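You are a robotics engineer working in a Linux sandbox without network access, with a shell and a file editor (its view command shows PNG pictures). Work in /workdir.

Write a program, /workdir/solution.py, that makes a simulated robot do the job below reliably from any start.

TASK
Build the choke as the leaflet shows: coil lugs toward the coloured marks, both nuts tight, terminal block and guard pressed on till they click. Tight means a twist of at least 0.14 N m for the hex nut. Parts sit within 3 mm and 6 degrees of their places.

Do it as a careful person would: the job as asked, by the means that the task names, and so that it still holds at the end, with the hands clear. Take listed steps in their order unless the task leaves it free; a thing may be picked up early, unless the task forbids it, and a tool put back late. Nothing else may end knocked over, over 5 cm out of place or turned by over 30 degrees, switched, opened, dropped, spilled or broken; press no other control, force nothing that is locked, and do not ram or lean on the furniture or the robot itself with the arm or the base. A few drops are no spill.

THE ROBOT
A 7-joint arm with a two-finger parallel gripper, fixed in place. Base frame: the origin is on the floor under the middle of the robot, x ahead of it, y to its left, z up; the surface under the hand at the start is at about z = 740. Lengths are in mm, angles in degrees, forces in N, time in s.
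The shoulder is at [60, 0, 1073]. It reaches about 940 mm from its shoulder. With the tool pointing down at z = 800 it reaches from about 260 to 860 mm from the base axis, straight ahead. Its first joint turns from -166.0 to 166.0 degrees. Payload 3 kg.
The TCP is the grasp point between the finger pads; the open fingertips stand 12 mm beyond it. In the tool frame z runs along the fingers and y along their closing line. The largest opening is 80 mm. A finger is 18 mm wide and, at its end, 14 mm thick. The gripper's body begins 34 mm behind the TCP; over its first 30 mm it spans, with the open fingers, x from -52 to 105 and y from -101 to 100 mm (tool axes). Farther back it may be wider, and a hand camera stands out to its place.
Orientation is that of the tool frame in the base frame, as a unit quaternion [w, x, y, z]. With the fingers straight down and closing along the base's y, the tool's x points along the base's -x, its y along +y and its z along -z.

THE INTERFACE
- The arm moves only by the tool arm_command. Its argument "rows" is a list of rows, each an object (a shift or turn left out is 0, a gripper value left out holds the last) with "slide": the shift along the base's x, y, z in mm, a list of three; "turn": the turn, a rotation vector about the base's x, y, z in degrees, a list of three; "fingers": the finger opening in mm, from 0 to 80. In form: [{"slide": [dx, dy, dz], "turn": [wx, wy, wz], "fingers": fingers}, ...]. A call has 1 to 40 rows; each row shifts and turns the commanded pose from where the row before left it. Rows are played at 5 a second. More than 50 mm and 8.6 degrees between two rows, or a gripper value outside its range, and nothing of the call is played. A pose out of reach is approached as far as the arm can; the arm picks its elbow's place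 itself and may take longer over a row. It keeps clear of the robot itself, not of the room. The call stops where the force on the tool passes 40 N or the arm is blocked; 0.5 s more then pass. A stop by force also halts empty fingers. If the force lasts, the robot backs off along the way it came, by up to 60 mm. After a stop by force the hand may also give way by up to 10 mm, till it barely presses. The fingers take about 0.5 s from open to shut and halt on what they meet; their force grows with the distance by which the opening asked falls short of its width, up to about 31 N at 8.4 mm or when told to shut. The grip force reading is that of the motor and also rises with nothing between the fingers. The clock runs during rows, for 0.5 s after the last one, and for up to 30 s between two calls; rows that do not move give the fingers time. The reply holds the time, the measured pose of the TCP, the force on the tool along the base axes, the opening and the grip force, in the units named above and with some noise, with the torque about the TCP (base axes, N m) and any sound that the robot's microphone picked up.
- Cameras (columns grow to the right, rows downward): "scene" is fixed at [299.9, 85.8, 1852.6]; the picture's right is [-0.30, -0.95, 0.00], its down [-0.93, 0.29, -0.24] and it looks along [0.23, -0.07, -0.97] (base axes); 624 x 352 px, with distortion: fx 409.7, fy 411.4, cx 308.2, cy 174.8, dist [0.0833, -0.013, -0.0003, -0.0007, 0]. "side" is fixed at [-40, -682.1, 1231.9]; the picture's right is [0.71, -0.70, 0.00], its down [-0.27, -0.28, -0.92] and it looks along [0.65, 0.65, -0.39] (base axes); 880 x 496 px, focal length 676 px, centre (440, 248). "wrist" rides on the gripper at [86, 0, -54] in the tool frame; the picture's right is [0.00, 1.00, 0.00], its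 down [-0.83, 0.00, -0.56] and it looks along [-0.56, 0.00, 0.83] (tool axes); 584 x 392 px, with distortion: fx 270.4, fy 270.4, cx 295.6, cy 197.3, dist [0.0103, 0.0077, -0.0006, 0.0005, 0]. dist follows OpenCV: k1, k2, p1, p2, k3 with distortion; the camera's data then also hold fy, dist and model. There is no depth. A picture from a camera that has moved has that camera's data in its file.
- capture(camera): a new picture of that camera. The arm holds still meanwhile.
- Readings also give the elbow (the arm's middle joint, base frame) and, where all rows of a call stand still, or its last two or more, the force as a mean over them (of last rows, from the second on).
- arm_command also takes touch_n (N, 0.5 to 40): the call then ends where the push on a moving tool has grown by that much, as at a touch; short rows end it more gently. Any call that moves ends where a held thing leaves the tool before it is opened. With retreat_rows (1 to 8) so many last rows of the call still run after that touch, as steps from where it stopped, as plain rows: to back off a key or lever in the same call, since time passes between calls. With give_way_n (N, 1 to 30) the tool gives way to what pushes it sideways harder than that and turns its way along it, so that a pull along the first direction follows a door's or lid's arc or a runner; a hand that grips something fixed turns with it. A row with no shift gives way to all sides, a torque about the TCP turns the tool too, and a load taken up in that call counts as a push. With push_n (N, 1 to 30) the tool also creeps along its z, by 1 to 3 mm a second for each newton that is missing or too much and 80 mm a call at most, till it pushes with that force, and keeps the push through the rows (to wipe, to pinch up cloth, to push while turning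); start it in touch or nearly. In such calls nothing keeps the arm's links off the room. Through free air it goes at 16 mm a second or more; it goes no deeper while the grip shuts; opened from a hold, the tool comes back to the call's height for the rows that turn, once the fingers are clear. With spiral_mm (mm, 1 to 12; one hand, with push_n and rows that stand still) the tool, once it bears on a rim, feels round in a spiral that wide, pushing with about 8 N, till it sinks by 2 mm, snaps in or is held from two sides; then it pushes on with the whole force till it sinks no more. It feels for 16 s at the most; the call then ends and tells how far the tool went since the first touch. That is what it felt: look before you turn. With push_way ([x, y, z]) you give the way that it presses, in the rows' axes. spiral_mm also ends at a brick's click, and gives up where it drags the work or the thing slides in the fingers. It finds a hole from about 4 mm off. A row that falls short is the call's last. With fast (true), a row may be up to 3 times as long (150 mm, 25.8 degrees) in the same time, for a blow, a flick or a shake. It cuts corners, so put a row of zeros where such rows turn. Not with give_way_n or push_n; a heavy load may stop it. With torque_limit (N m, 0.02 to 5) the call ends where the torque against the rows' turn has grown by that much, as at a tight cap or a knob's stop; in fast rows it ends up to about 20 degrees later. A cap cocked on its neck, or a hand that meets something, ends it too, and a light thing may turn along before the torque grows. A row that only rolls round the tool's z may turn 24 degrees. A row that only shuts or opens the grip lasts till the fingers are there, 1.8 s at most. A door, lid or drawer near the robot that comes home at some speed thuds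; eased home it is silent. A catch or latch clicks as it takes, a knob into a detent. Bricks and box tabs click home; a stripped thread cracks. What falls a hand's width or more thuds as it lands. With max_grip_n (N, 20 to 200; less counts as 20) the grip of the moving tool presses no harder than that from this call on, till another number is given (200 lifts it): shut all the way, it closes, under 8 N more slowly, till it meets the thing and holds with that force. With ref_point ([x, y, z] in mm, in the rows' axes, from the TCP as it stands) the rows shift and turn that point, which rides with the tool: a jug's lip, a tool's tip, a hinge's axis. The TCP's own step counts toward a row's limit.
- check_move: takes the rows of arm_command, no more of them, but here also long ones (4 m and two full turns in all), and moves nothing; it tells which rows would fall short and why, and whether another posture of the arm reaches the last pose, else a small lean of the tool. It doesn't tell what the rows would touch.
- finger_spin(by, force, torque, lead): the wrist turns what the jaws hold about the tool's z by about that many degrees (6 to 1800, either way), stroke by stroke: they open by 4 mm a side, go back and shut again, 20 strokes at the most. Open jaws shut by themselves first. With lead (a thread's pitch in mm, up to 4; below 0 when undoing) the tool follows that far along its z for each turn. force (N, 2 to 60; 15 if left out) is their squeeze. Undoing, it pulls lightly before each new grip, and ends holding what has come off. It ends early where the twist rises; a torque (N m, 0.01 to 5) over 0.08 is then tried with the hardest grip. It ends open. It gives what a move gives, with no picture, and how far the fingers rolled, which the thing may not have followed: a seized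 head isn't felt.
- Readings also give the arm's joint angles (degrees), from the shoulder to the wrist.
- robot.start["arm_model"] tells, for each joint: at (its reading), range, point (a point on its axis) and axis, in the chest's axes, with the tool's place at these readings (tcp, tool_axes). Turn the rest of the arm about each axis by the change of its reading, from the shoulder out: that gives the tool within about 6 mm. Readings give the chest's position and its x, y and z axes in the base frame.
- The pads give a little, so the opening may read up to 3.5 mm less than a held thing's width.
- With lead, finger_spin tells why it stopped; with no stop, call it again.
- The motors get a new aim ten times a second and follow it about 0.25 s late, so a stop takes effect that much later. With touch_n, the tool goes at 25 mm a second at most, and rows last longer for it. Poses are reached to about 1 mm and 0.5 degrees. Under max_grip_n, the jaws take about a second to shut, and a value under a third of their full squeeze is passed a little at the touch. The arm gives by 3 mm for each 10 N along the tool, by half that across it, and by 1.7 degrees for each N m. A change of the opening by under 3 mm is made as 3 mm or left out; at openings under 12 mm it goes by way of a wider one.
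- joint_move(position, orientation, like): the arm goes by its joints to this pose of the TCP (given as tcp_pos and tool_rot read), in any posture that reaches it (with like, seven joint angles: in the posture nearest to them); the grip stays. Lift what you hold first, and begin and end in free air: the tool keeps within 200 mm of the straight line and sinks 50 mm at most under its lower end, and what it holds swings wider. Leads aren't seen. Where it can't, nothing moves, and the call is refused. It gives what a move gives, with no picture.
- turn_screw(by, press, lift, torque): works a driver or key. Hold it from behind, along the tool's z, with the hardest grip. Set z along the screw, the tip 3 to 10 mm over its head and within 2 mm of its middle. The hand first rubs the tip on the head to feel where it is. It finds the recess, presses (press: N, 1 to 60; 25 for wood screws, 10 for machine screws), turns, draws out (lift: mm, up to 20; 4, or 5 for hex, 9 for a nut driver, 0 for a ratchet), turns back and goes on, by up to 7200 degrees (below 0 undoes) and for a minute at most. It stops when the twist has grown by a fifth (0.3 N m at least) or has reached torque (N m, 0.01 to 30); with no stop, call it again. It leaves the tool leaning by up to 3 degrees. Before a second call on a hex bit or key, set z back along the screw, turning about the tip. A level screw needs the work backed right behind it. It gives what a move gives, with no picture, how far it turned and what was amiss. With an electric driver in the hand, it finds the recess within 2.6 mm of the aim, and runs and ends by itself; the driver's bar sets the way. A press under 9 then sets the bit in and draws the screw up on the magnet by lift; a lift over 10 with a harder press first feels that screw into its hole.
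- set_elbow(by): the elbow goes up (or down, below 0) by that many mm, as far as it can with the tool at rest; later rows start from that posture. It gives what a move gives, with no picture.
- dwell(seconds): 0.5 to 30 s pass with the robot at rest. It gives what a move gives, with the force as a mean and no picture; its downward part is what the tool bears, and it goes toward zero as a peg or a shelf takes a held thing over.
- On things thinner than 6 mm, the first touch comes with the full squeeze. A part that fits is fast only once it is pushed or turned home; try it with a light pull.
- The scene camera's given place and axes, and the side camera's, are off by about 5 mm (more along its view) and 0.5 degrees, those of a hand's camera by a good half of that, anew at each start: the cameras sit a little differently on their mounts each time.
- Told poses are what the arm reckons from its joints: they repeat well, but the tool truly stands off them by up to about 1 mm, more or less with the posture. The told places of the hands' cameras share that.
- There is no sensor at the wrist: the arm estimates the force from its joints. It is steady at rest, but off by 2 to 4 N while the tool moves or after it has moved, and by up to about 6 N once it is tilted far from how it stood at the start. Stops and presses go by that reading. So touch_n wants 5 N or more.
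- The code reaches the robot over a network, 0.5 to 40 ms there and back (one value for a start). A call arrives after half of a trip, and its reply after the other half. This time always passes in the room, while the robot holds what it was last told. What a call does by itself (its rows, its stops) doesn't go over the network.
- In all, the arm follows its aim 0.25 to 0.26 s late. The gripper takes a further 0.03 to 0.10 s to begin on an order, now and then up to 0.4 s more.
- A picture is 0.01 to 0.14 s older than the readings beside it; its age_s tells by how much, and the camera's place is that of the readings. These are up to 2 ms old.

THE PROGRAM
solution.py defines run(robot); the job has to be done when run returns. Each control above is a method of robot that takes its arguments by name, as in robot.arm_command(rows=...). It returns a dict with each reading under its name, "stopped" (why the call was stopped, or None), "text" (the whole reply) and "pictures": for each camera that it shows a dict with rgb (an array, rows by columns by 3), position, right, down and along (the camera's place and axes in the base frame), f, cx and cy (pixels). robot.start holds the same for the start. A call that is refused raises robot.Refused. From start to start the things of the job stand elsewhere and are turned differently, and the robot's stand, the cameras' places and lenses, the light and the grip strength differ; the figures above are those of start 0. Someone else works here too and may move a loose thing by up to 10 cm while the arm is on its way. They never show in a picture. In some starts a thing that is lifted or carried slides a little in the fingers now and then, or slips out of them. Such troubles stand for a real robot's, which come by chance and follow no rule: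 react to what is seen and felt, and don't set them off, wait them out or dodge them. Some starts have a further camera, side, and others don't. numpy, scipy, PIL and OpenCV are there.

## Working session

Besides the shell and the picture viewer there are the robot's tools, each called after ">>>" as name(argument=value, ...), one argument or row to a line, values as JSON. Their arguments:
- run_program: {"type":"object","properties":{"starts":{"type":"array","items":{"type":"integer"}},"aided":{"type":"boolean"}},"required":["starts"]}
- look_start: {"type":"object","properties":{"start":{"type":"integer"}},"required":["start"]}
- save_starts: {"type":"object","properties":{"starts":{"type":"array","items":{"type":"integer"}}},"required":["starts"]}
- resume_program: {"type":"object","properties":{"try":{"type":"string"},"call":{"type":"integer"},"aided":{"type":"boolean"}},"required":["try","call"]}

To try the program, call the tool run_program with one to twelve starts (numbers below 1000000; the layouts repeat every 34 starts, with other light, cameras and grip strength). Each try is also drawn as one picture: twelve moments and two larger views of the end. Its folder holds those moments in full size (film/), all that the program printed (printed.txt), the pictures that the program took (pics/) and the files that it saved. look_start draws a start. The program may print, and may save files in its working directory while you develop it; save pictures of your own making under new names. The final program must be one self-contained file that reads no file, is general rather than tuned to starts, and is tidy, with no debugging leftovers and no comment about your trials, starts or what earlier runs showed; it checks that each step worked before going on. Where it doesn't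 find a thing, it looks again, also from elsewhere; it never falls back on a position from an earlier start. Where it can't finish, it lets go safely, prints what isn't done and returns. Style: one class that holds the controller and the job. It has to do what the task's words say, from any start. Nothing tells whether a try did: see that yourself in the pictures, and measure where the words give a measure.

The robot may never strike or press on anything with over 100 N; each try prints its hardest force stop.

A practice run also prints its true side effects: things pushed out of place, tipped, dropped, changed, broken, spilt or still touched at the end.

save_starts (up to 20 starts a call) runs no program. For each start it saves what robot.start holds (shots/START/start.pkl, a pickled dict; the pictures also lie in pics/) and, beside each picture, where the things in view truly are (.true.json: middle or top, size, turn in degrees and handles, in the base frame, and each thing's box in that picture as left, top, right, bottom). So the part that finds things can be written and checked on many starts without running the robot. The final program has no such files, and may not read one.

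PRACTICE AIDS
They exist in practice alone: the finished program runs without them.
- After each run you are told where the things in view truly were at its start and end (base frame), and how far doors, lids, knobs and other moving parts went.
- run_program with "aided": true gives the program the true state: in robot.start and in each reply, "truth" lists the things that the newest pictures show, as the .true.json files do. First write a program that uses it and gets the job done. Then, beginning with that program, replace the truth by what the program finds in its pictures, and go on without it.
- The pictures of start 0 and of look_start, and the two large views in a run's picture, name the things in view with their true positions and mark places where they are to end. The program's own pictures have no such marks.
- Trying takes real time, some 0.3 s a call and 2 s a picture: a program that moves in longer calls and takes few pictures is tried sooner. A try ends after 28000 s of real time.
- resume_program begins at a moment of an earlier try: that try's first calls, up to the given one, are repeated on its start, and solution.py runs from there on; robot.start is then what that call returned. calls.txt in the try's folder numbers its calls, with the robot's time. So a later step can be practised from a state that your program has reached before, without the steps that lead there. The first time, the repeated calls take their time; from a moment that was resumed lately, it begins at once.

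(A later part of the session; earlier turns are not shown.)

```bash
cd /workdir && sed -n 1,420p src/f_control.py
```

```text
# ---------------------------------------------------------------- the controller and the job

TOUCH = 8.  # N
STANDOFF = 55.
LEAST_PAD_AREA = 35.  # square mm
ALL_LEANS = (0, *(side * lean for lean in (10, 18, 25, 32, 39, 46, 55, 62, 69) for side in (-1, 1)))


class ChokeBuilder:
    """Moves the robot, keeps track of what is where, and does the job.

    A method raises RuntimeError where something goes wrong that another attempt may mend.
    """

    def __init__(self, robot):
        self.robot = robot
        self.arm = make_arm(robot.start)
        self.read(robot.start)
        self.aim = self.tool
        self.mount = np.eye(4)
        self.grey = np.array([130., 127., 121.])
        self.bench = 740.
        self.boards = []
        self.things = []
        self.lost = []
        self.sweeps = self.setbacks = 0
        self.core = None
        self.built = {}
        self.done = set()
        self.held = self.grasp = self.width = None
        self.clicked = False

    # ------------------------------------------------------------ moving

    def read(self, reply):
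        w, x, y, z = reply['tool_rot']
        self.tool = pose(Rotation.from_quat([x, y, z, w]).as_matrix(), reply['tcp_pos'])
        self.opening = reply['gripper_width']
        self.reply = reply

    def follow(self, path, opening=None, **options):
        """Plays a list of tool poses, one a row.  Tells whether the call ran to its end."""
        for first in range(0, len(path), 40):
            part = path[first:first + 40]
            steps = [step_between(a, b) for a, b in zip([self.aim] + part, part)]
            rows = [{'slide': s[:3].tolist(), 'turn': s[3:].tolist()} for s in steps]
            if opening is not None:
                rows[0]['fingers'] = float(np.clip(opening, 0, 80))
            self.read(self.robot.arm_command(rows=rows, **options))
            ended = not self.reply['stopped'] and np.linalg.norm(step_between(self.tool, part[-1])) < 6
            self.aim = part[-1] if ended else self.stopping_place([self.aim] + part)
            self.note_stop(ended)
            self.check_hold()
            if not ended:
                return False
        return True

    def stopping_place(self, path):
        """The commanded pose after a stop: the point of the path that is next to the tool."""
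        fine = [path[0]] + [T for a, b in zip(path, path[1:]) for T in self.line(a, b, .4, .4)]
        nearest = min(fine, key=lambda T: gap(T, self.tool) + 30 * np.abs(T - self.tool)[:3, :3].max())
        return nearest if np.linalg.norm(step_between(nearest, self.tool)) < 3 else self.tool

    @staticmethod
    def line(A, B, stride=25., degrees=6.):
        step = step_between(A, B)
        count = int(max(np.linalg.norm(step[:3]) / stride, np.linalg.norm(step[3:]) / degrees)) + 1
        return [stepped(A, step * k / count) for k in range(1, count + 1)]

    def move(self, goal, stride=20., **options):
        return self.follow(self.line(self.aim, goal, stride), **options)

    def rise(self, height, stride=20., **options):
        return self.move(shift(z=height) @ self.aim, stride, **options)

    def set_fingers(self, opening):
        self.follow([self.aim], opening)

    def grip(self, width):
        """Shuts the fingers, again if a jolt halts them.  Tells whether they squeeze something of about that width."""
        any(self.follow([self.aim], 0) for _ in range(3))
        self.note('grip', self.opening, self.reply['grasp_force'])
        return -1.9 < self.opening - width < 1.4 and self.reply['grasp_force'] > 10

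    def settle(self, goal):
        """Comes down to a pose as exactly as the friction in the joints lets it."""
        end = goal
        for attempt in range(8):
            start = shift(z=3) @ end
            if not self.follow(self.line(self.aim, start, 15) + [start] + self.line(start, end, 2)):
                raise RuntimeError('the hand met something on its way')
            error = step_between(self.tool, goal)
            self.note('settle', error)
            if max(np.linalg.norm(error[:2]), abs(error[5]) * self.held.shape.radius / 80) < .3 + attempt / 30:
                break
            end = stepped(end, .7 * error)
        self.aim = self.tool

    def arc(self, a, b):
        """Poses from one set of polar values to another, starting and ending gently."""
        rough = [from_polar(self.arm, a + (b - a) * k / 8) for k in range(9)]
        steps = np.array([step_between(A, B) for A, B in zip(rough, rough[1:])])
        stride, degrees = (36, 7) if self.held else (46, 8)
        length = 8 * max(np.linalg.norm(steps[:, :3], axis=1).max() / stride,
                         np.linalg.norm(steps[:, 3:], axis=1).max() / degrees)
        if length < .01:
            return []
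        count = int(length) + 3
        speeds = np.minimum(1, np.minimum(np.arange(1, count + 1), np.arange(count, 0, -1)) / 3)
        if speeds.sum() < length:
            speeds = np.insert(speeds, count // 2, 1.)
        return [from_polar(self.arm, a + (b - a) * k) for k in np.cumsum(speeds) / speeds.sum()]

    def route(self, start, goal, opening):
        """The lowest clear way up, across and down to a pose, or None."""
        a, b = polar(self.arm, start), polar(self.arm, goal)
        lowest = max(a[2], b[2])
        if gap(start, goal) > 70:
            lowest = max(lowest, self.bench + (110 if self.held else 85))
        for radius, lift in [(radius, lift) for radius in (1000, 620, 480) for lift in (0, 30, 60, 100, 150, 220)]:
            stops = [np.r_[v[0], min(v[1], r), lowest + lift, v[3:]]
                     for v, r in ((a, 1000), (a, radius), (b, radius), (b, 1000))]
            across = [T for u, v in zip(stops, stops[1:]) for T in self.arc(u, v)]
            path = self.arc(a, stops[0]) + across + self.arc(stops[-1], b) or [goal]
            if all(self.room(T, opening, carrying=True) > 8 for T in across) and self.reaches(path[1:] + [goal]).min() > -3:
                return path
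        return None

    def mend_posture(self):
        """Brings the arm back to its usual posture, elbow up, if it has drifted from it and there is room."""
        now, usual = np.array(self.reply['joint angles']), postures(self.arm, [self.aim])[0][0]
        if abs(now - usual)[2] > 25 and usual[3] < self.arm.range[3, 1] - 2:
            turns, places = forward(self.arm, np.linspace(now, usual, 7))[:2]
            if all(self.room(pose(R, p), self.opening, carrying=True) > 20 for R, p in zip(turns, places)):
                x, y, z, w = Rotation.from_matrix(self.aim[:3, :3]).as_quat()
                self.read(self.robot.joint_move(position=self.aim[:3, 3].tolist(), orientation=[w, x, y, z],
                                                like=usual.tolist()))
                self.note('posture', now.round(), np.round(self.reply['joint angles']), step_between(self.aim, self.tool), self.reply['stopped'])
                self.aim = self.stopping_place([self.aim])
                self.check_hold()

    def low_way(self, goal):
        """The first stretch of the way to a higher pose, for as far as the held part can be carried low."""
        a, b = polar(self.arm, self.aim), polar(self.arm, goal)
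        for share in np.linspace(1, .2, 9) if self.held and b[2] > a[2] + 20 else ():
            path = self.arc(a, np.r_[a[:2] + share * (b - a)[:2], a[2], b[3:]])
            if path and all(self.room(T, self.opening, carrying=True) > 12 for T in path[::-1]) \
                    and self.reaches(path).min() > 0 and self.route(path[-1], goal, self.opening):
                return path
        return []

    def travel(self, goal, opening=None):
        self.mend_posture()
        low = self.low_way(goal)
        path = self.route(low[-1] if low else self.aim, goal, max(self.opening, opening or 0))
        if path is None:
            raise RuntimeError('there is no clear way for the arm')
        if not self.follow(low + path + [goal], opening):
            raise RuntimeError('the arm was stopped on its way')

    # ------------------------------------------------------------ what the hand can do where

    @property
    def ground(self):
        """What a loose part may lie on."""
        plate = [thing('plate', self.core.pose, PLATE, margin=self.core.margin)] if self.core else []
        return [thing('bench', shift(z=self.bench), BENCH, margin=.6)] + self.boards + plate

    def others(self, *but):
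        return [o for o in self.things if o is not self.held and not any(o is b for b in but)]

    def loose(self):
        return [o for o in self.others() if o.kind in PARTS and not o.seated]

    def room(self, T, opening, but=None, carrying=False, things=None):
        """The room that the hand has at pose T, beyond what it should leave around everything."""
        jaws = fingers(round(opening))
        least = 30.
        for other in self.ground + self.others() if things is None else things:
            least = min(least, clearance(PALM, T, other.shape, other.pose) - max(other.margin, 2.5))
            if other is not but:
                least = min(least, clearance(jaws, T, other.shape, other.pose) - other.margin)
            if carrying and self.held:
                least = min(least, clearance(self.held.shape, T @ inv(self.grasp), other.shape, other.pose))
            if least < -12:
                break
        return least

    def reaches(self, poses, but=None):
        """For each pose, the degrees that the joints have to spare; below 0 if the arm can't be there."""
        joints, spare = postures(self.arm, poses)
        balls = forearms(self.arm, joints).reshape(-1, 3)
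        for other in self.ground + self.others(but):
            local = apply(inv(other.pose), balls)
            hit = ((local > other.shape.low - FOREARM_RADIUS) & (local < other.shape.high + FOREARM_RADIUS)).all(1)
            if hit.any():
                hit[hit] = outside(other.shape, local[hit]) < FOREARM_RADIUS
                spare[hit.reshape(len(spare), -1).any(1)] = -10.
        return spare

    def grasps(self, part, leans):
        """The ways to take a part as it lies, the cheapest first.  G is the tool's pose in the part's frame."""
        spec, R = KINDS[part.kind], part.pose[:3, :3]
        found = []
        for line, width, at in spec.grips:
            if abs(R @ line @ UP) > .45:
                continue
            down = -upward(part)
            if abs(down @ line) > .1:
                continue
            for y in (line, -line):
                for lean in leans:
                    z = rotation(y * lean) @ down
                    G = pose(np.array([np.cross(y, z), y, z]).T, at - PAD_MIDDLE * z)
                    beyond = (apply(G, fingers(round(width)).corners) @ down).max() - np.abs(spec.half * down).sum()
                    G = shift(*-down * max(0, beyond + (2 if part.kind == 'nut' and not lean else .7))) @ G
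                    if apply(part.pose @ G, PALM.corners)[:, 2].min() > self.bench:
                        found.append(SimpleNamespace(G=G, width=width, lean=lean, cost=abs(lean) / 10))
        ends = [T for g in found for T in (part.pose @ g.G, part.pose @ g.G @ shift(z=-STANDOFF),
                                           shift(z=STANDOFF) @ part.pose @ g.G)]
        spare = self.reaches(ends, but=part).reshape(-1, 3).min(1) if found else []
        for g, degrees in zip(found, spare):
            g.cost += max(0, 14 - degrees) / 4
        return sorted((g for g, degrees in zip(found, spare) if degrees > 3), key=lambda g: g.cost)

    def fit_fingers(self, part, g):
        """Draws a grasp back till the fingers clear the ground, and picks the opening.

        Adds to the grasp's cost, and tells whether it can be used.
        """
        near = [o for o in self.ground + self.others() if gap(o.pose, part.pose) < o.shape.radius + 320]
        back = unit(part.pose[2, :3] - g.G[:3, 1] * (part.pose[2, :3] @ g.G[:3, 1]))
        for slack in (14, 9, 5):
            opening, G = min(g.width + slack, 80), g.G
            for _ in range(3):
                short = -min(clearance(fingers(round(opening)), part.pose @ G, o.shape, o.pose) - o.margin
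                             for o in self.ground)
                G = shift(*back * max(short, 0)) @ G
            covered = pad_area(part.kind, G)
            if covered > LEAST_PAD_AREA and all(self.room(part.pose @ G @ shift(z=-h), opening + min(h / 4, 3), part, things=near) > -.2
                                    for h in (0, 12, 30)):
                tight = 4 - self.room(part.pose @ G, opening, part, things=[o for o in near if o.margin > 1])
                g.G, g.opening = G, opening
                g.cost += (14 - slack) / 6 + max(0, 105 - covered) / 25 + max(0, tight) / 4
                return True
        return False

    def way_on(self, step, G, opening, but=None):
        """How to bring a part that is held as G onto the core: (cost, which like pose, height to let go at), or None."""
        seat, spec = self.core.pose @ step.seat, KINDS[step.kind]
        to_rim = step.rim - step.seat[2, 3] + spec.half[2]
        if any(clearance(spec.shape, shift(z=h) @ seat, o.shape, o.pose) < 0
               for o in self.loose() if o is not but for h in np.arange(0, to_rim + 30, 6)):
            return None
        lifts = np.linspace(to_rim - 4, 0, int(to_rim / 3)) if step.kind in ('collar', 'coil') else [0]
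        built = [self.core] + list(self.built.values())
        ways = []
        for S in spec.alike:
            T = seat @ S @ G
            if T[2, 2] > -.8:
                continue
            lift = None
            for h in [THREAD_START] if step.kind == 'nut' else lifts:
                if (self.room(shift(z=h) @ T, opening, things=built) < 0
                        or self.room(shift(z=h) @ T, opening, things=self.others(but, *built)) < 0):
                    break
                lift = h
            if lift is not None:
                spare = self.reaches([shift(z=lift) @ T, shift(z=160 - step.seat[2, 3] + spec.half[2]) @ T], but).min()
                if spare > 3:
                    ways.append((lift / 15 + max(0, (70 if step.kind == 'nut' else 14) - spare) / 12, S, lift))
        return min(ways, key=lambda way: way[0], default=None)

    def leans_for(self, step):
        """The leans with which a part may be held for its step.  Small and pressed ones lean only if the arm has to."""
        upright = from_polar(self.arm, [*polar(self.arm, self.core.pose @ step.seat @ DOWN)[:3], 0, 0, 0])
        return ALL_LEANS[:5] if step.kind in ('collar', 'coil', 'yoke') or self.reaches([upright])[0] < 5 else (0,)

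    def plan_direct(self, part, step):
        """The best grasp with which the part can go straight onto the core, or None."""
        if flips_needed(part.kind, upward(part)):
            return None
        best = None
        for g in self.grasps(part, self.leans_for(step)):
            if best and g.cost >= best.cost:
                break
            if g.width == KINDS[part.kind].grips[0][1] and self.fit_fingers(part, g):
                way = self.way_on(step, g.G, g.width + 8, but=part)
                if way:
                    g.cost += way[0]
                    best = g if best is None or g.cost < best.cost else best
        return best

    def free_spots(self, part):
        """Places on the boards, away from the bench's edge, to set a part down; the roomiest and handiest first."""
        spots = np.array([apply(board.pose, (x, y * np.sign(board.pose[:2, 1] @ board.pose[:2, 3]), BOARD_TOP))
                          for board in self.boards for x in range(-105, 106, 30) for y in range(-30, 91, 30)])
        if not self.boards:
            return []
        clutter = np.concatenate([apply(o.pose, o.shape.frame[::4]) for o in self.others(part)])
        free = np.linalg.norm(spots[:, None, :2] - clutter[:, :2], axis=2).min(1)
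        radius = np.linalg.norm(spots[:, :2] - self.arm.points[0, :2], axis=1)
        cost = np.maximum(0, 140 - free) + np.abs(radius - 560) / 4 + np.linalg.norm(spots - part.pose[:3, 3], axis=1) / 20
        chosen = []
        for spot in spots[np.argsort(cost)]:
            if len(chosen) < 12 and all(np.linalg.norm(spot - other) > 50 for other in chosen):
                chosen.append(spot)
        return chosen

    def plan_set_down(self, part, G, opening, up, tipped, step=None):
        """The tool's pose for letting a part, held as G, go on a board so that it comes to lie with an axis up.

        tipped: the direction in the part that points up as it is let go.  With a step, the part has to be of use there.
        """
        rests = [turn('z', yaw) @ pose(rotation(swing(tipped, UP))) for yaw in range(0, 360, 20)]
        body, jaws, palm = (apply(rests[0] @ T, shape.corners)[:, 2].min() for T, shape in
                            ((np.eye(4), part.shape), (G, fingers(round(opening))), (G, PALM)))
        height = max(-body, .8 - jaws, 4 - palm)
        if height + body > 4:
            return None
        trials = 0
        for spot in self.free_spots(part):
            poses = [shift(*spot + height * UP) @ R for R in rests]
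            spare = np.minimum(*(self.reaches([P @ G @ shift(z=-d) for P in poses], part) for d in (0, 50)))
            turned = [abs(polar(self.arm, P @ G)[3] - polar(self.arm, part.pose @ G)[3]) for P in poses]
            for k in np.argsort(np.array(turned) / 10 - np.minimum(spare, 30)):
                lying = shift(*spot) @ pose(rotation(swing(poses[k][:3, :3] @ up, UP)) @ poses[k][:3, :3])
                lying = shift(z=spot[2] - apply(lying, part.shape.corners)[:, 2].min()) @ lying
                if (spare[k] > 5 and ground_level(self.ground, apply(lying, 1.1 * part.shape.corners)).min() > spot[2] - 1
                        and all(clearance(part.shape, lying, o.shape, o.pose) > 18 for o in self.others(part))
                        and self.room(poses[k] @ G, opening, things=self.others(part)) > 3):
                    if step is None or self.supposing(part, lying, lambda: self.plan_use(part, step)):
                        return poses[k] @ G
                    trials += 1
                    if trials == 12:
                        return None
        return None

    @staticmethod
    def supposing(part, lying, plan):
        """What a function would plan if a part lay in a certain pose."""
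        now, part.pose = part.pose, lying
        result = plan()
        part.pose = now
        return result

    def plan_use(self, part, step):
        return self.plan_move(part, step) if flips_needed(part.kind, upward(part)) else self.plan_direct(part, step)

    def plan_move(self, part, step=None):
        """A grasp, and a pose to let go at, that bring a part onto free ground and more nearly upright; or None."""
        now = upward(part)
        flips = flips_needed(part.kind, now)
        options = []
        for g in self.grasps(part, ALL_LEANS):
            if not flips:
                options.append((g.cost, g, now, now))
            for up in (side * np.cross(now, g.G[:3, 1]) for side in (-1, 1)):
                if flips_needed(part.kind, up) < flips:
                    for tilt in {'nut': (25, 33), 'coil': (0, 15, 28)}.get(part.kind, (0,)):
                        tipped = rotation(unit(np.cross(up, now)) * tilt) @ up
                        lean = angle(g.G[:3, 2], -tipped)
                        options.append((max(abs(g.lean), lean) / 10 + tilt / 20, g, up, tipped))
        usable = ((g, up, tipped) for _, g, up, tipped in sorted(options, key=lambda option: option[0])
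                  if angle(g.G[:3, 2], -tipped) < 75 and (hasattr(g, 'opening') or self.fit_fingers(part, g)))
        for g, g.up, tipped in islice(usable, 12):
            g.release = self.plan_set_down(part, g.G, g.width + 8, g.up, tipped, step)
            if g.release is not None:
                return g
        return None

    def slid(self, part, motion):
        """Where a part comes to lie after a level motion; None if it would meet a board's edge or another thing."""
        near = [(o, min(4, clearance(part.shape, part.pose, o.shape, o.pose) - 1.5)) for o in self.others(part)]
        count = int(np.abs(apply(motion(1) @ part.pose, part.shape.corners) - apply(part.pose, part.shape.corners)).max() / 3)
        T = part.pose
        for k in range(count + 1):
            T = motion(1 / (count + 1)) @ T
            points = apply(T, part.shape.frame)
            levels = ground_level(self.ground, points)
            if (levels > points[:, 2] + 4).any() or any(clearance(part.shape, T, o.shape, o.pose, 5) < least for o, least in near):
                return None
            if np.ptp(levels) > 1 or (points[:, 2] - levels).min() > 2:
                T = lay_down(part.shape, T, self.ground)
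        return lay_down(part.shape, lay_down(part.shape, T, self.ground), self.ground)

    def pushes(self, part, at, motion):
        """Poses of the shut fingers just behind a point of a part, for pushing it through a motion."""
        ahead = unit(apply(motion(.01), at) - at)
        points = apply(part.pose, part.shape.frame)
        points = points[np.abs((points - at) @ np.cross(UP, ahead)) < 16]
        depth = (points - at) @ ahead
        behind, top = at + ahead * depth.min(), points[depth < depth.min() + 6, 2].max()
        poses = []
        for lean in (0, -15, 15, -30, 30):
            for a in (0, 180, 90, 270):
                R = turn('z', heading(ahead) + a) @ DOWN @ turn('y', lean)
                tips = apply(R, np.concatenate(fingers(0).solids[:2]))
                low = lowest_point(tips)
                T = shift(*behind - low - ahead * (((tips - low) @ ahead).max() + 4)) @ R
                track = np.concatenate([apply(motion(share), tips + T[:3, 3]) for share in np.linspace(0, 1, 7)])
                level = ground_level(self.ground, track).max() + 2
                if level + 3 < top:
                    poses.append(shift(z=level - behind[2]) @ T)
        return poses

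    def drags(self, part, at, opening):
        """Poses of the fingertips on top of a part, over a point of it."""
        top = at + part.pose[:3, :3] @ (upward(part) * KINDS[part.kind].half)
        turned = [turn('z', heading(top - self.arm.points[0]) + a) @ DOWN @ turn('y', lean)
                  for lean in (0, -20, 20, -31, 31, -38, 38, -48, 48) for a in range(0, 360, 30)]
        return [shift(*top - lowest_point(apply(R, fingers(opening).corners))) @ R for R in turned]

    def slides(self, part):
        """Level motions for a part, the simplest first: (whether it is dragged, where it is touched, the motion).

        A long part that is touched near one end swings about the other.
        """
        middle = part.pose[:3, 3]
```

```bash
cd /workdir && sed -n 420,800p src/f_control.py
```

```text
        middle = part.pose[:3, 3]
        axes = [unit(side * axis * (1, 1, 0)) for axis in part.pose[:3, :3].T for side in (1, -1) if abs(axis[2]) < .6]
        inward = unit((self.arm.points[0] - middle) * (1, 1, 0))
        compass = [rotation(a * UP) @ inward for a in (0, 40, -40, 90, -90, 135, -135, 180)]
        ends = [side * part.pose[:3, 0] * KINDS[part.kind].half[0] for side in (1, -1)]
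        options = [(length + 90 * dragged, dragged, middle, level_motion(middle, length * direction, 0))
                   for length in (36, 60, 90, 130) for dragged in (False, True)
                   for direction in (compass if dragged else axes)]
        options += [(cost + 2 * abs(a), dragged, middle + share * end, level_motion(middle - end, 0 * end, a))
                    for cost, dragged, share in ((60, False, .65), (150, True, .65), (250, True, 0))
                    for end in ends if np.hypot(*end[:2]) > 40 for a in (20, -20, 35, -35, 55, -55)]
        return [option[1:] for option in sorted(options, key=lambda option: option[0])]

    def plan_slide(self, part, step):
        """A way to push or drag a part to where it can be taken, even if it stops a little short; or None."""
        for dragged, at, motion in self.slides(part):
            opening = 14 if dragged and part.kind != 'nut' and motion(1)[0, 1] == 0 else 0
            starts = self.drags(part, at, opening) if dragged else self.pushes(part, at, motion)
            lying = self.slid(part, lambda share: motion(.8 * share)) if starts else None
            if (lying is None or not self.supposing(part, lying, lambda: self.plan_move(part, step))
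                    or not dragged and self.slid(part, motion) is None):
                continue
            hand = level_motion(at, apply(motion(1), at) - at, 0) if dragged else motion
            stations = [shift(z=STANDOFF), shift(z=25), shift(), hand(.5), hand(1), shift(z=30) @ hand(1)]
            spare = self.reaches([S @ T for T in starts for S in stations], part).reshape(len(starts), -1).min(1)
            for T, degrees in zip(starts, spare):
                if degrees > 1 and all(self.room(S @ T, opening, but=part) > 0 for S in stations):
                    return SimpleNamespace(start=T, motion=hand, opening=opening, dragged=dragged, lying=lying)
        return None

    # ------------------------------------------------------------ looking

    def snap(self):
        view = make_view(self.robot.capture(camera='wrist')['pictures']['wrist'], self.mount, self.opening)
        self.tool = view.tool
        if self.held:
            self.held.pose = self.tool @ inv(self.grasp)
            view.blockers = [thing(self.held.kind, self.held.pose)]
        return view

    def look_at(self, point, distance, roll=0., pitch=0., but=None):
        """A picture of a point, from as near to the wanted place as the arm and the room allow."""
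        out = point - self.arm.points[0]
        options = sorted(((abs(r) / 30 + abs(p) / 12 + d / 25, r, p, d) for r in range(-90, 91, 30)
                          for p in (-24, -12, 0, 12, 24) for d in (0, 35, 70, 130)), key=lambda o: o[0])
        poses = []
        for _, r, p, d in options:
            R = turn('z', heading(out) + roll + r) @ DOWN @ turn('y', pitch + p)
            poses.append(shift(*point) @ R @ pose(CAMERA[:3, :3]) @ shift(z=-distance - d) @ inv(CAMERA))
        around = point + np.array([(x, y, 6) for x in (-12, 12) for y in (-12, 12)])
        screens = [o for o in self.others(but) if outside(o.shape, apply(inv(o.pose), [point]))[0] > 6]
        poses = [T for T, spare in zip(poses, self.reaches(poses)) if spare > 6]
        for must_clear in (screens, []):
            for T in poses:
                if self.room(T, 80, carrying=True) > 12 and not any(
                        hidden(o.shape, apply(inv(o.pose) @ T, CAMERA[:3, 3]), apply(inv(o.pose), around), 0).any()
                        for o in must_clear):
                    self.travel(T, None if self.held else 80)
                    return self.snap()
        raise RuntimeError('there is no place to look from')

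    def overview(self, azimuth, radius, tilt):
        """A picture from high over the bench, with the camera so far out from the shoulder and tilted outward."""
        poses = [shift(*self.arm.points[0, :2], self.bench + 345) @ turn('z', azimuth) @ shift(radius - less)
                 @ turn('y', -tilt) @ turn('z', 90) @ turn('x', 180) @ inv(CAMERA) for less in range(0, 161, 20)]
        for T, spare in zip(poses, self.reaches(poses)):
            if spare > 5 and self.room(T, 80) > 10:
                self.travel(T, 80)
                break
        return self.snap()

    def plans(self, views, middle, size):
        """A function that lays the views onto a plane at some height over the bench."""
        return lru_cache(None)(lambda level, cell: from_above(views, ground_grid(middle, (size, size), cell),
                                                              self.bench + level))

    def measure(self, kind, T, views, but=None):
        """Fits a thing of some kind to the views, from pose T and from the turns of it that look nearly the same."""
        spec, others = KINDS[kind], self.others(but)
        views = best_views(views, spec.shape, T, 3 if spec.grips else 8)

        def fitted(start):
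            if spec.grips:
                return fit_part(spec.shape, start, views, self.ground, others)
            return fit(spec.shape, start, views, (6, 4, 2.5, 1.5), LEVEL, others)

        first = fitted(T)
        fits = [first] + [fitted(first.pose @ turn('z', a)) for a in spec.near if first.share > .15]
        if kind == 'core':
            for f in fits:
                marks = [paint_shares(colours_at(views, apply(f.pose @ shift(x), MARK)), self.grey)[colour]
                         for colour, x in LIMB_X.items()]
                f.proof = f.proof if sorted(marks)[1] > .2 else -np.inf
        best = max(fits, key=lambda f: f.proof)
        found = thing(kind, best.pose, margin={'core': 2., 'leaflet': 8.}.get(kind, .6 if 'board' in kind else 3.))
        found.share, found.proof = best.share, best.proof / len(spec.shape.points)
        if kind == 'coil':
            shares = paint_shares(colours_at(views, apply(found.pose, WINDING), others), self.grey)
            found.colour = max(LIMB_X, key=shares.get) if max(shares[c] for c in LIMB_X) > .03 else None
        return found

    def taken(self, kind, T):
        """Whether a thing of this kind at pose T would be inside something that is known."""
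        points = apply(T, KINDS[kind].shape.inner)
        rivals = self.others() + (self.boards if 'board' in kind or kind == 'leaflet' else [])
        return any((outside(o.shape, apply(inv(o.pose), points)) < -.5).mean() > .1 for o in rivals
                   if gap(o.pose, T) < o.shape.radius + KINDS[kind].shape.radius)

    def leads(self, kind, lie, views, plan_at, most):
        """The likeliest things of a kind that the views show lying in a certain way."""
        spec, found = KINDS[kind], []
        raised = kind in PARTS or kind == 'spanner'
        points, directions, level = top_edges(spec.shape, lie)
        rest = -apply(lie, spec.shape.corners)[:, 2].min()
        plan = plan_at(8 * round((level + rest + 4 * raised) / 8), 4 if spec.shape.radius > 190 else 2)
        ways = sum((lie @ S @ inv(lie))[2, 2] > .9 for S in spec.alike)
        ways *= len(spec.near) + 1 if abs(lie[2, 2]) > .9 else 1
        for score, x, y, a in likely_places(plan, points, directions, 360 / ways)[:150]:
            if sum(o.proof > 0 for o in found) == most or len(found) > most + 10 or score < .3:
                break
            z = ground_level(self.ground, np.array([[x, y, 0]]))[0] if raised else self.bench
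            T = shift(x, y, z + rest) @ turn('z', a) @ lie
            if kind == 'leaflet' and T[:2, 1] @ (x, y) < 0:
                T = T @ turn('z', 180)
            if 200 < np.hypot(x, y) < 1020 and painted_as(spec, T, plan, self.grey) and not self.taken(kind, T):
                found.append(self.measure(kind, lay_down(spec.shape, T, self.ground) if raised else T, views))
                found[-1].rank = score + min(found[-1].proof, .8)
        return [o for o in found if o.proof > (.2 if len(views) > 2 and kind != 'core' else .11)]

    def missing(self, kind):
        return KINDS[kind].count - sum(o.kind == kind for o in self.boards + self.things)

    def find_missing(self, kinds, views, plan_at, any_way=False):
        """Searches the views for the things of some kinds that aren't known, and adds what it finds."""
        for kind in kinds:
            spec = KINDS[kind]
            missing = self.missing(kind)
            lies = spec.lies if any_way else spec.lies[:2 if kind in ('nut', 'yoke') else 1]
            leads = [o for lie in lies if missing > 0
                     for o in self.leads(kind, lie, views, plan_at, missing + (6 if kind == 'nut' else 1))]
            for found in sorted(leads, key=lambda o: -o.rank):
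                if missing and not self.taken(kind, found.pose):
                    (self.boards if 'board' in kind else self.things).append(found)
                    self.note('found', kind, found.colour, untwist(found.pose), found.share, found.proof)
                    missing -= 1

    def forget(self, part):
        self.things = [o for o in self.things if o is not part]
        self.built = {name: o for name, o in self.built.items() if o is not part}
        self.done &= set(self.built)
        self.lost.append(part)

    def forget_moved(self, views):
        """Forgets the loose parts that the views should show but don't.  Tells whether there were any."""
        gone = [o for o in self.loose() if best_views(views, o.shape, o.pose, 1, .8, self.others(o))
                and min(gap(view.camera, o.pose) for view in views) < 380
                and self.measure(o.kind, o.pose, views, but=o).share < .28]
        for part in gone:
            self.note('gone', part.kind, part.pose[:3, 3])
            self.forget(part)
        return bool(gone)

    def find_core(self):
        """Looks to either side, farther and farther, till the core is seen.  Gives the views by their azimuth."""
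        start = polar(self.arm, self.tool)[0]
        views = {}
        for radius in (370, 520):
            for k in (0, 1, -1, 2, -2, 3, -3, 4, -4, 5, -5):
                azimuth = start - 25 * k * (1 if start > 0 else -1)
                if abs(azimuth) < 110:
                    view = views[azimuth, radius] = self.overview(azimuth, radius, 12)
                    middle = apply(view.camera, (0, -100, 345))
                    self.find_missing(['core'], list(views.values()), self.plans(list(views.values()), middle, 900))
                    if self.things:
                        self.core = self.things[0]
                        return views
        raise RuntimeError('the core is not to be seen')

    def sweep(self, seen=()):
        """Pictures of the whole bench round the core, near and far; from other places each time."""
        azimuth, radius = polar(self.arm, self.core.pose)[:2]
        side = 1 if polar(self.arm, self.aim)[0] > azimuth else -1
        wider = 1 + .2 * (self.sweeps % 3)
        self.sweeps += 1
        near = [(azimuth + side * wider * a, 370, 12) for a in (50, 25, 0, -25, -50)]
        far = [(azimuth + side * wider * a, max(radius + 90, 570), 23) for a in (-45, -27, -9, 9, 27, 45)]
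        return [self.overview(*place) for place in near + far
                if not any(abs(a - place[0]) < 12 and r == place[1] for a, r in seen)]

    def survey(self):
        """Finds the core, how the camera sits on the hand, and everything else on the bench."""
        self.boards, self.things, self.core = [], [], None
        seen = self.find_core()
        views = list(seen.values()) + self.sweep(seen)
        self.core.pose = self.measure('core', self.core.pose, views, but=self.core).pose
        self.calibrate(views, views)
        plan_at = self.plans(views, self.core.pose[:3, 3], 1400)
        self.find_missing(FURNITURE[:2], views, plan_at)
        if self.boards:
            self.grey = np.median(np.concatenate([colours_at(views, apply(o.pose, o.shape.inner))
                                                  for o in self.boards]), 0)
        self.find_missing(FURNITURE[2:], views, plan_at)
        middle = apply(self.core.pose, (0, 0, 55))
        self.calibrate([self.look_at(middle, distance, roll, pitch, but=self.core) for distance, roll, pitch in
                        ((240, -70, 0), (230, -30, 25), (260, 0, -10), (230, 40, 25), (240, 80, 0))], views)
        self.find_missing(PARTS, views, self.plans(views, self.core.pose[:3, 3], 1400))
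        if any(map(self.missing, KINDS)):
            self.search_bench()

    def calibrate(self, views, earlier):
        """Measures how the camera sits on the hand from views of the core, and corrects some earlier views."""
        T, mount, share = calibrate(self.core.shape, self.core.pose, views, self.mount)
        self.note('calibrated', untwist(mount), untwist(T), share, self.grey)
        if share < .3:
            raise RuntimeError('the core is not where it seemed to be')
        self.core.pose, self.mount = T, mount
        for view in earlier:
            view.camera = view.told @ mount

    def search_bench(self):
        """Looks all over the bench, and then at the core, for whatever is missing."""
        views = self.sweep()
        self.forget_moved(views)
        self.find_missing(FURNITURE + PARTS, views, self.plans(views, self.core.pose[:3, 3], 1500), any_way=True)
        self.lost = [thing(kind, self.core.pose @ shift(x)) for kind in PARTS if self.missing(kind) for x in (-65, 65)]
        self.search_lost()

    def search_lost(self):
        """Looks round the places where parts were that have slipped or been moved.  Tells whether it found them."""
        kinds = {o.kind for o in self.lost}
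        while self.lost:
            middle, kind = np.r_[self.lost[0].pose[:2, 3], self.bench + 40], self.lost[0].kind
            views = [self.look_at(middle, 270, roll, pitch, but=self.core) for roll, pitch in ((-75, 10), (0, 30), (75, 10))]
            self.forget_moved(views)
            self.find_missing(PARTS, views, self.plans(views, middle, 600), any_way=True)
            if self.missing(kind):
                self.find_fallen(kind, views, middle)
            self.lost = [o for o in self.lost if self.missing(o.kind)
                         and (o.kind != kind or np.linalg.norm(o.pose[:2, 3] - middle[:2]) > 80)]
        return not any(map(self.missing, kinds))

    def find_fallen(self, kind, views, middle):
        """Searches round a point for a part that may lean on something or lie on top of it, and adds it."""
        spec, known = KINDS[kind], [o for o in self.others() if gap(o.pose, shift(*middle)) < 300 + o.shape.radius]
        for view in sorted(views, key=lambda view: view.camera[2, 2]):
            fits = []
            for _, T in likely_poses(spec, view, middle, known + self.boards, self.grey)[:40]:
                ray = unit(T[:3, 3] - view.camera[:3, 3])
                starts = [shift(*d * ray) @ T for d in range(-24, 25, 8)]
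                fits += [fit(spec.shape, T, views, (5,), others=known) for T in starts
                         if apply(T, spec.shape.corners)[:, 2].min() > self.bench - 10]
            leads = [self.measure(kind, f.pose, views) for f in sorted(fits, key=lambda f: -f.proof)[:12]]
            leads = [o for o in leads if o.share > .5 and o.proof > .2 and not self.taken(kind, o.pose)]
            self.note('fallen', kind, [(untwist(inv(self.core.pose) @ o.pose).round(), o.share, o.proof) for o in sorted(leads, key=lambda o: -o.proof)[:2]])
            if leads:
                self.things.append(max(leads, key=lambda o: o.proof))
                self.count_if_seated(self.things[-1])
                return

    def count_if_seated(self, part):
        """Counts a part as put on if it has fallen onto a seat that it suits."""
        for step in STEPS:
            if (step.kind, step.colour) == (part.kind, part.colour) and step.name not in self.built:
                seat = self.core.pose @ step.seat
                off = min((untwist(inv(seat @ S) @ part.pose) for S in KINDS[step.kind].alike), key=np.linalg.norm)
                height, turned = (20, 40) if step.kind == 'nut' else (3, 5)
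                if (np.abs(off) < (2.5, 2.5, height, 6, 6, turned)).all():
                    part.pose = part.pose if step.kind == 'nut' else seat
                    self.clicked = False
                    self.count_as_built(step, part)

    def count_as_built(self, step, part):
        part.seated, part.margin = True, .3
        self.built[step.name] = part

    def inspect(self, part):
        """Looks closely at a loose part and what is round it.  Gives the part as it is found, or None."""
        views = []
        for roll in np.roll((0, 70, -70), self.setbacks):
            views.append(self.look_at(part.pose[:3, 3], 160 + part.shape.radius / 2, roll, but=part))
            self.forget(part)
            self.forget_moved(views)
            plan_at = self.plans(views, part.pose[:3, 3], 240 + 2 * part.shape.radius)
            leads = [self.measure(part.kind, part.pose, views)]
            leads += [o for lie in KINDS[part.kind].lies for o in self.leads(part.kind, lie, views, plan_at, 2)]
            found = max(leads, key=lambda o: o.proof * (.85 if flips_needed(o.kind, upward(o)) else 1))
            self.note('inspect', part.kind, found.colour, untwist(inv(part.pose) @ found.pose), found.share, [(o.pose[2, 2], o.proof) for o in sorted(leads, key=lambda o: -o.proof)[:3]])
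            if found.share < (.45 if len(views) == 3 else .3) or found.proof < .08:
                break
            self.lost = [o for o in self.lost if o is not part]
            self.things.append(found)
            part, found.views = found, views
            if found.share > .62 and not self.setbacks:
                break
        self.search_lost()
        return part if any(o is part for o in self.things) else None

    def look_in_hand(self, view):
        """Measures anew how the held part sits between the fingers."""
        view.blockers = []
        part, expected = self.held, self.tool @ inv(self.grasp)

        def best(starts, reaches):
            return max((fit(part.shape, T, [view], reaches, (3, 1, 3, 1, 5, 1), axes=self.tool[:3, :3]) for T in starts),
                       key=lambda f: f.proof)

        found = best([expected], (8, 5, 3, 2, 1.5))
        if found.share < .55:
            found = best([expected] + [self.tool @ shift(x, 0, z) @ turn('y', a) @ inv(self.grasp) for x in (-5, 0, 5)
                                       for z in (0, 5) for a in (-16, -8, 0, 8, 16)], (8, 5, 3, 2, 1.5))
        found = best([shift(*x * self.tool[:3, 0]) @ found.pose for x in (0, -2.2, 2.2)], (4, 2.5, 1.5))
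        self.note('in hand', untwist(inv(expected) @ found.pose), found.share)
        if found.share < .25:
            raise RuntimeError(f'the {part.kind} is not seen in the fingers')
        part.pose, self.grasp = found.pose, inv(found.pose) @ self.tool
        view.blockers = [thing(part.kind, part.pose)]

    # ------------------------------------------------------------ taking and setting down

    def check_hold(self):
        if self.held and self.opening < self.width - 4:
            part, self.held = self.held, None
            part.pose = self.tool @ inv(self.grasp)
            self.forget(part)
            raise RuntimeError(f'the {part.kind} slipped out of the fingers')

    def check_still_there(self, part):
        view = self.snap()
        if self.forget_moved([view]) or fit(part.shape, part.pose, [view], others=self.others(part)).share < .3:
            raise RuntimeError(f'the {part.kind}, or something near it, has been moved')
        part.views = part.views[-2:] + [view]

    def take(self, part, g):
        """Takes a part and lifts it.  Tells False, with nothing taken, where a nearer look shows it turned otherwise."""
        above = part.pose @ g.G @ shift(z=-STANDOFF)
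        self.travel(above, 80 if self.room(above, 80) > 0 else g.opening)
        self.check_still_there(part)
        found = self.measure(part.kind, part.pose, part.views, but=part)
        change, part.pose = untwist(inv(part.pose) @ found.pose), found.pose
        self.note('before grasp', change, found.share)
        if np.abs(change[:3]).max() > 4 or np.abs(change[3:]).max() > 12:
            return False
        goal = self.above_ground(part.pose @ g.G, g.opening)
        local = apply(inv(goal) @ part.pose, part.shape.frame)
        clear = FINGERTIP + 5 - local[np.abs(local[:, 0]) < 12, 2].min()
        self.follow([self.aim] + self.line(self.aim, goal @ shift(z=-clear - 8), 20), g.opening)
        self.move(goal @ shift(z=-clear), 5)
        for _ in range(2):
            if self.move(goal, 5, touch_n=TOUCH) or gap(self.tool, goal) < 2:
                break
            self.move(goal @ shift(z=-clear), 8)
        else:
            raise RuntimeError(f'the fingers met something beside the {part.kind}')
        if not self.grip(g.width):
            raise RuntimeError(f'the fingers missed the {part.kind}')
        self.held, self.width = part, self.opening
        self.grasp = inv(part.pose) @ self.tool
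        self.grasp[:3, 3] += g.G[:3, 1] * (g.G[:3, 1] @ (g.G[:3, 3] - self.grasp[:3, 3]))
        self.grasp[:3, :3] = rotation(swing(self.grasp[:3, 1], g.G[:3, 1])) @ self.grasp[:3, :3]
        self.follow([shift(z=h) @ self.aim for h in (3, 10, 22, 38, 52, 60)])
        return True

    def above_ground(self, T, opening):
        """A pose of the tool, raised so far that the fingers don't touch the ground."""
        return shift(z=max(0, *(o.margin - clearance(fingers(round(opening)), T, o.shape, o.pose)
                                for o in self.ground))) @ T

    def let_go(self):
        self.held.pose = self.tool @ inv(self.grasp)
        self.held = None
        self.set_fingers(self.opening + 8)

    def set_down(self, release=None, up=None):
        """Sets the held part down on a board, at a planned pose of the tool or else as it hangs now."""
        part = self.held
        if release is None:
            part.pose = self.tool @ inv(self.grasp)
            up = upward(part)
            release = self.plan_set_down(part, self.grasp, self.width + 8, up, up)
            if release is None:
                release = self.plan_set_down(part, self.grasp, self.width + 8, up, self.grasp[:3, :3] @ -UP)
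```

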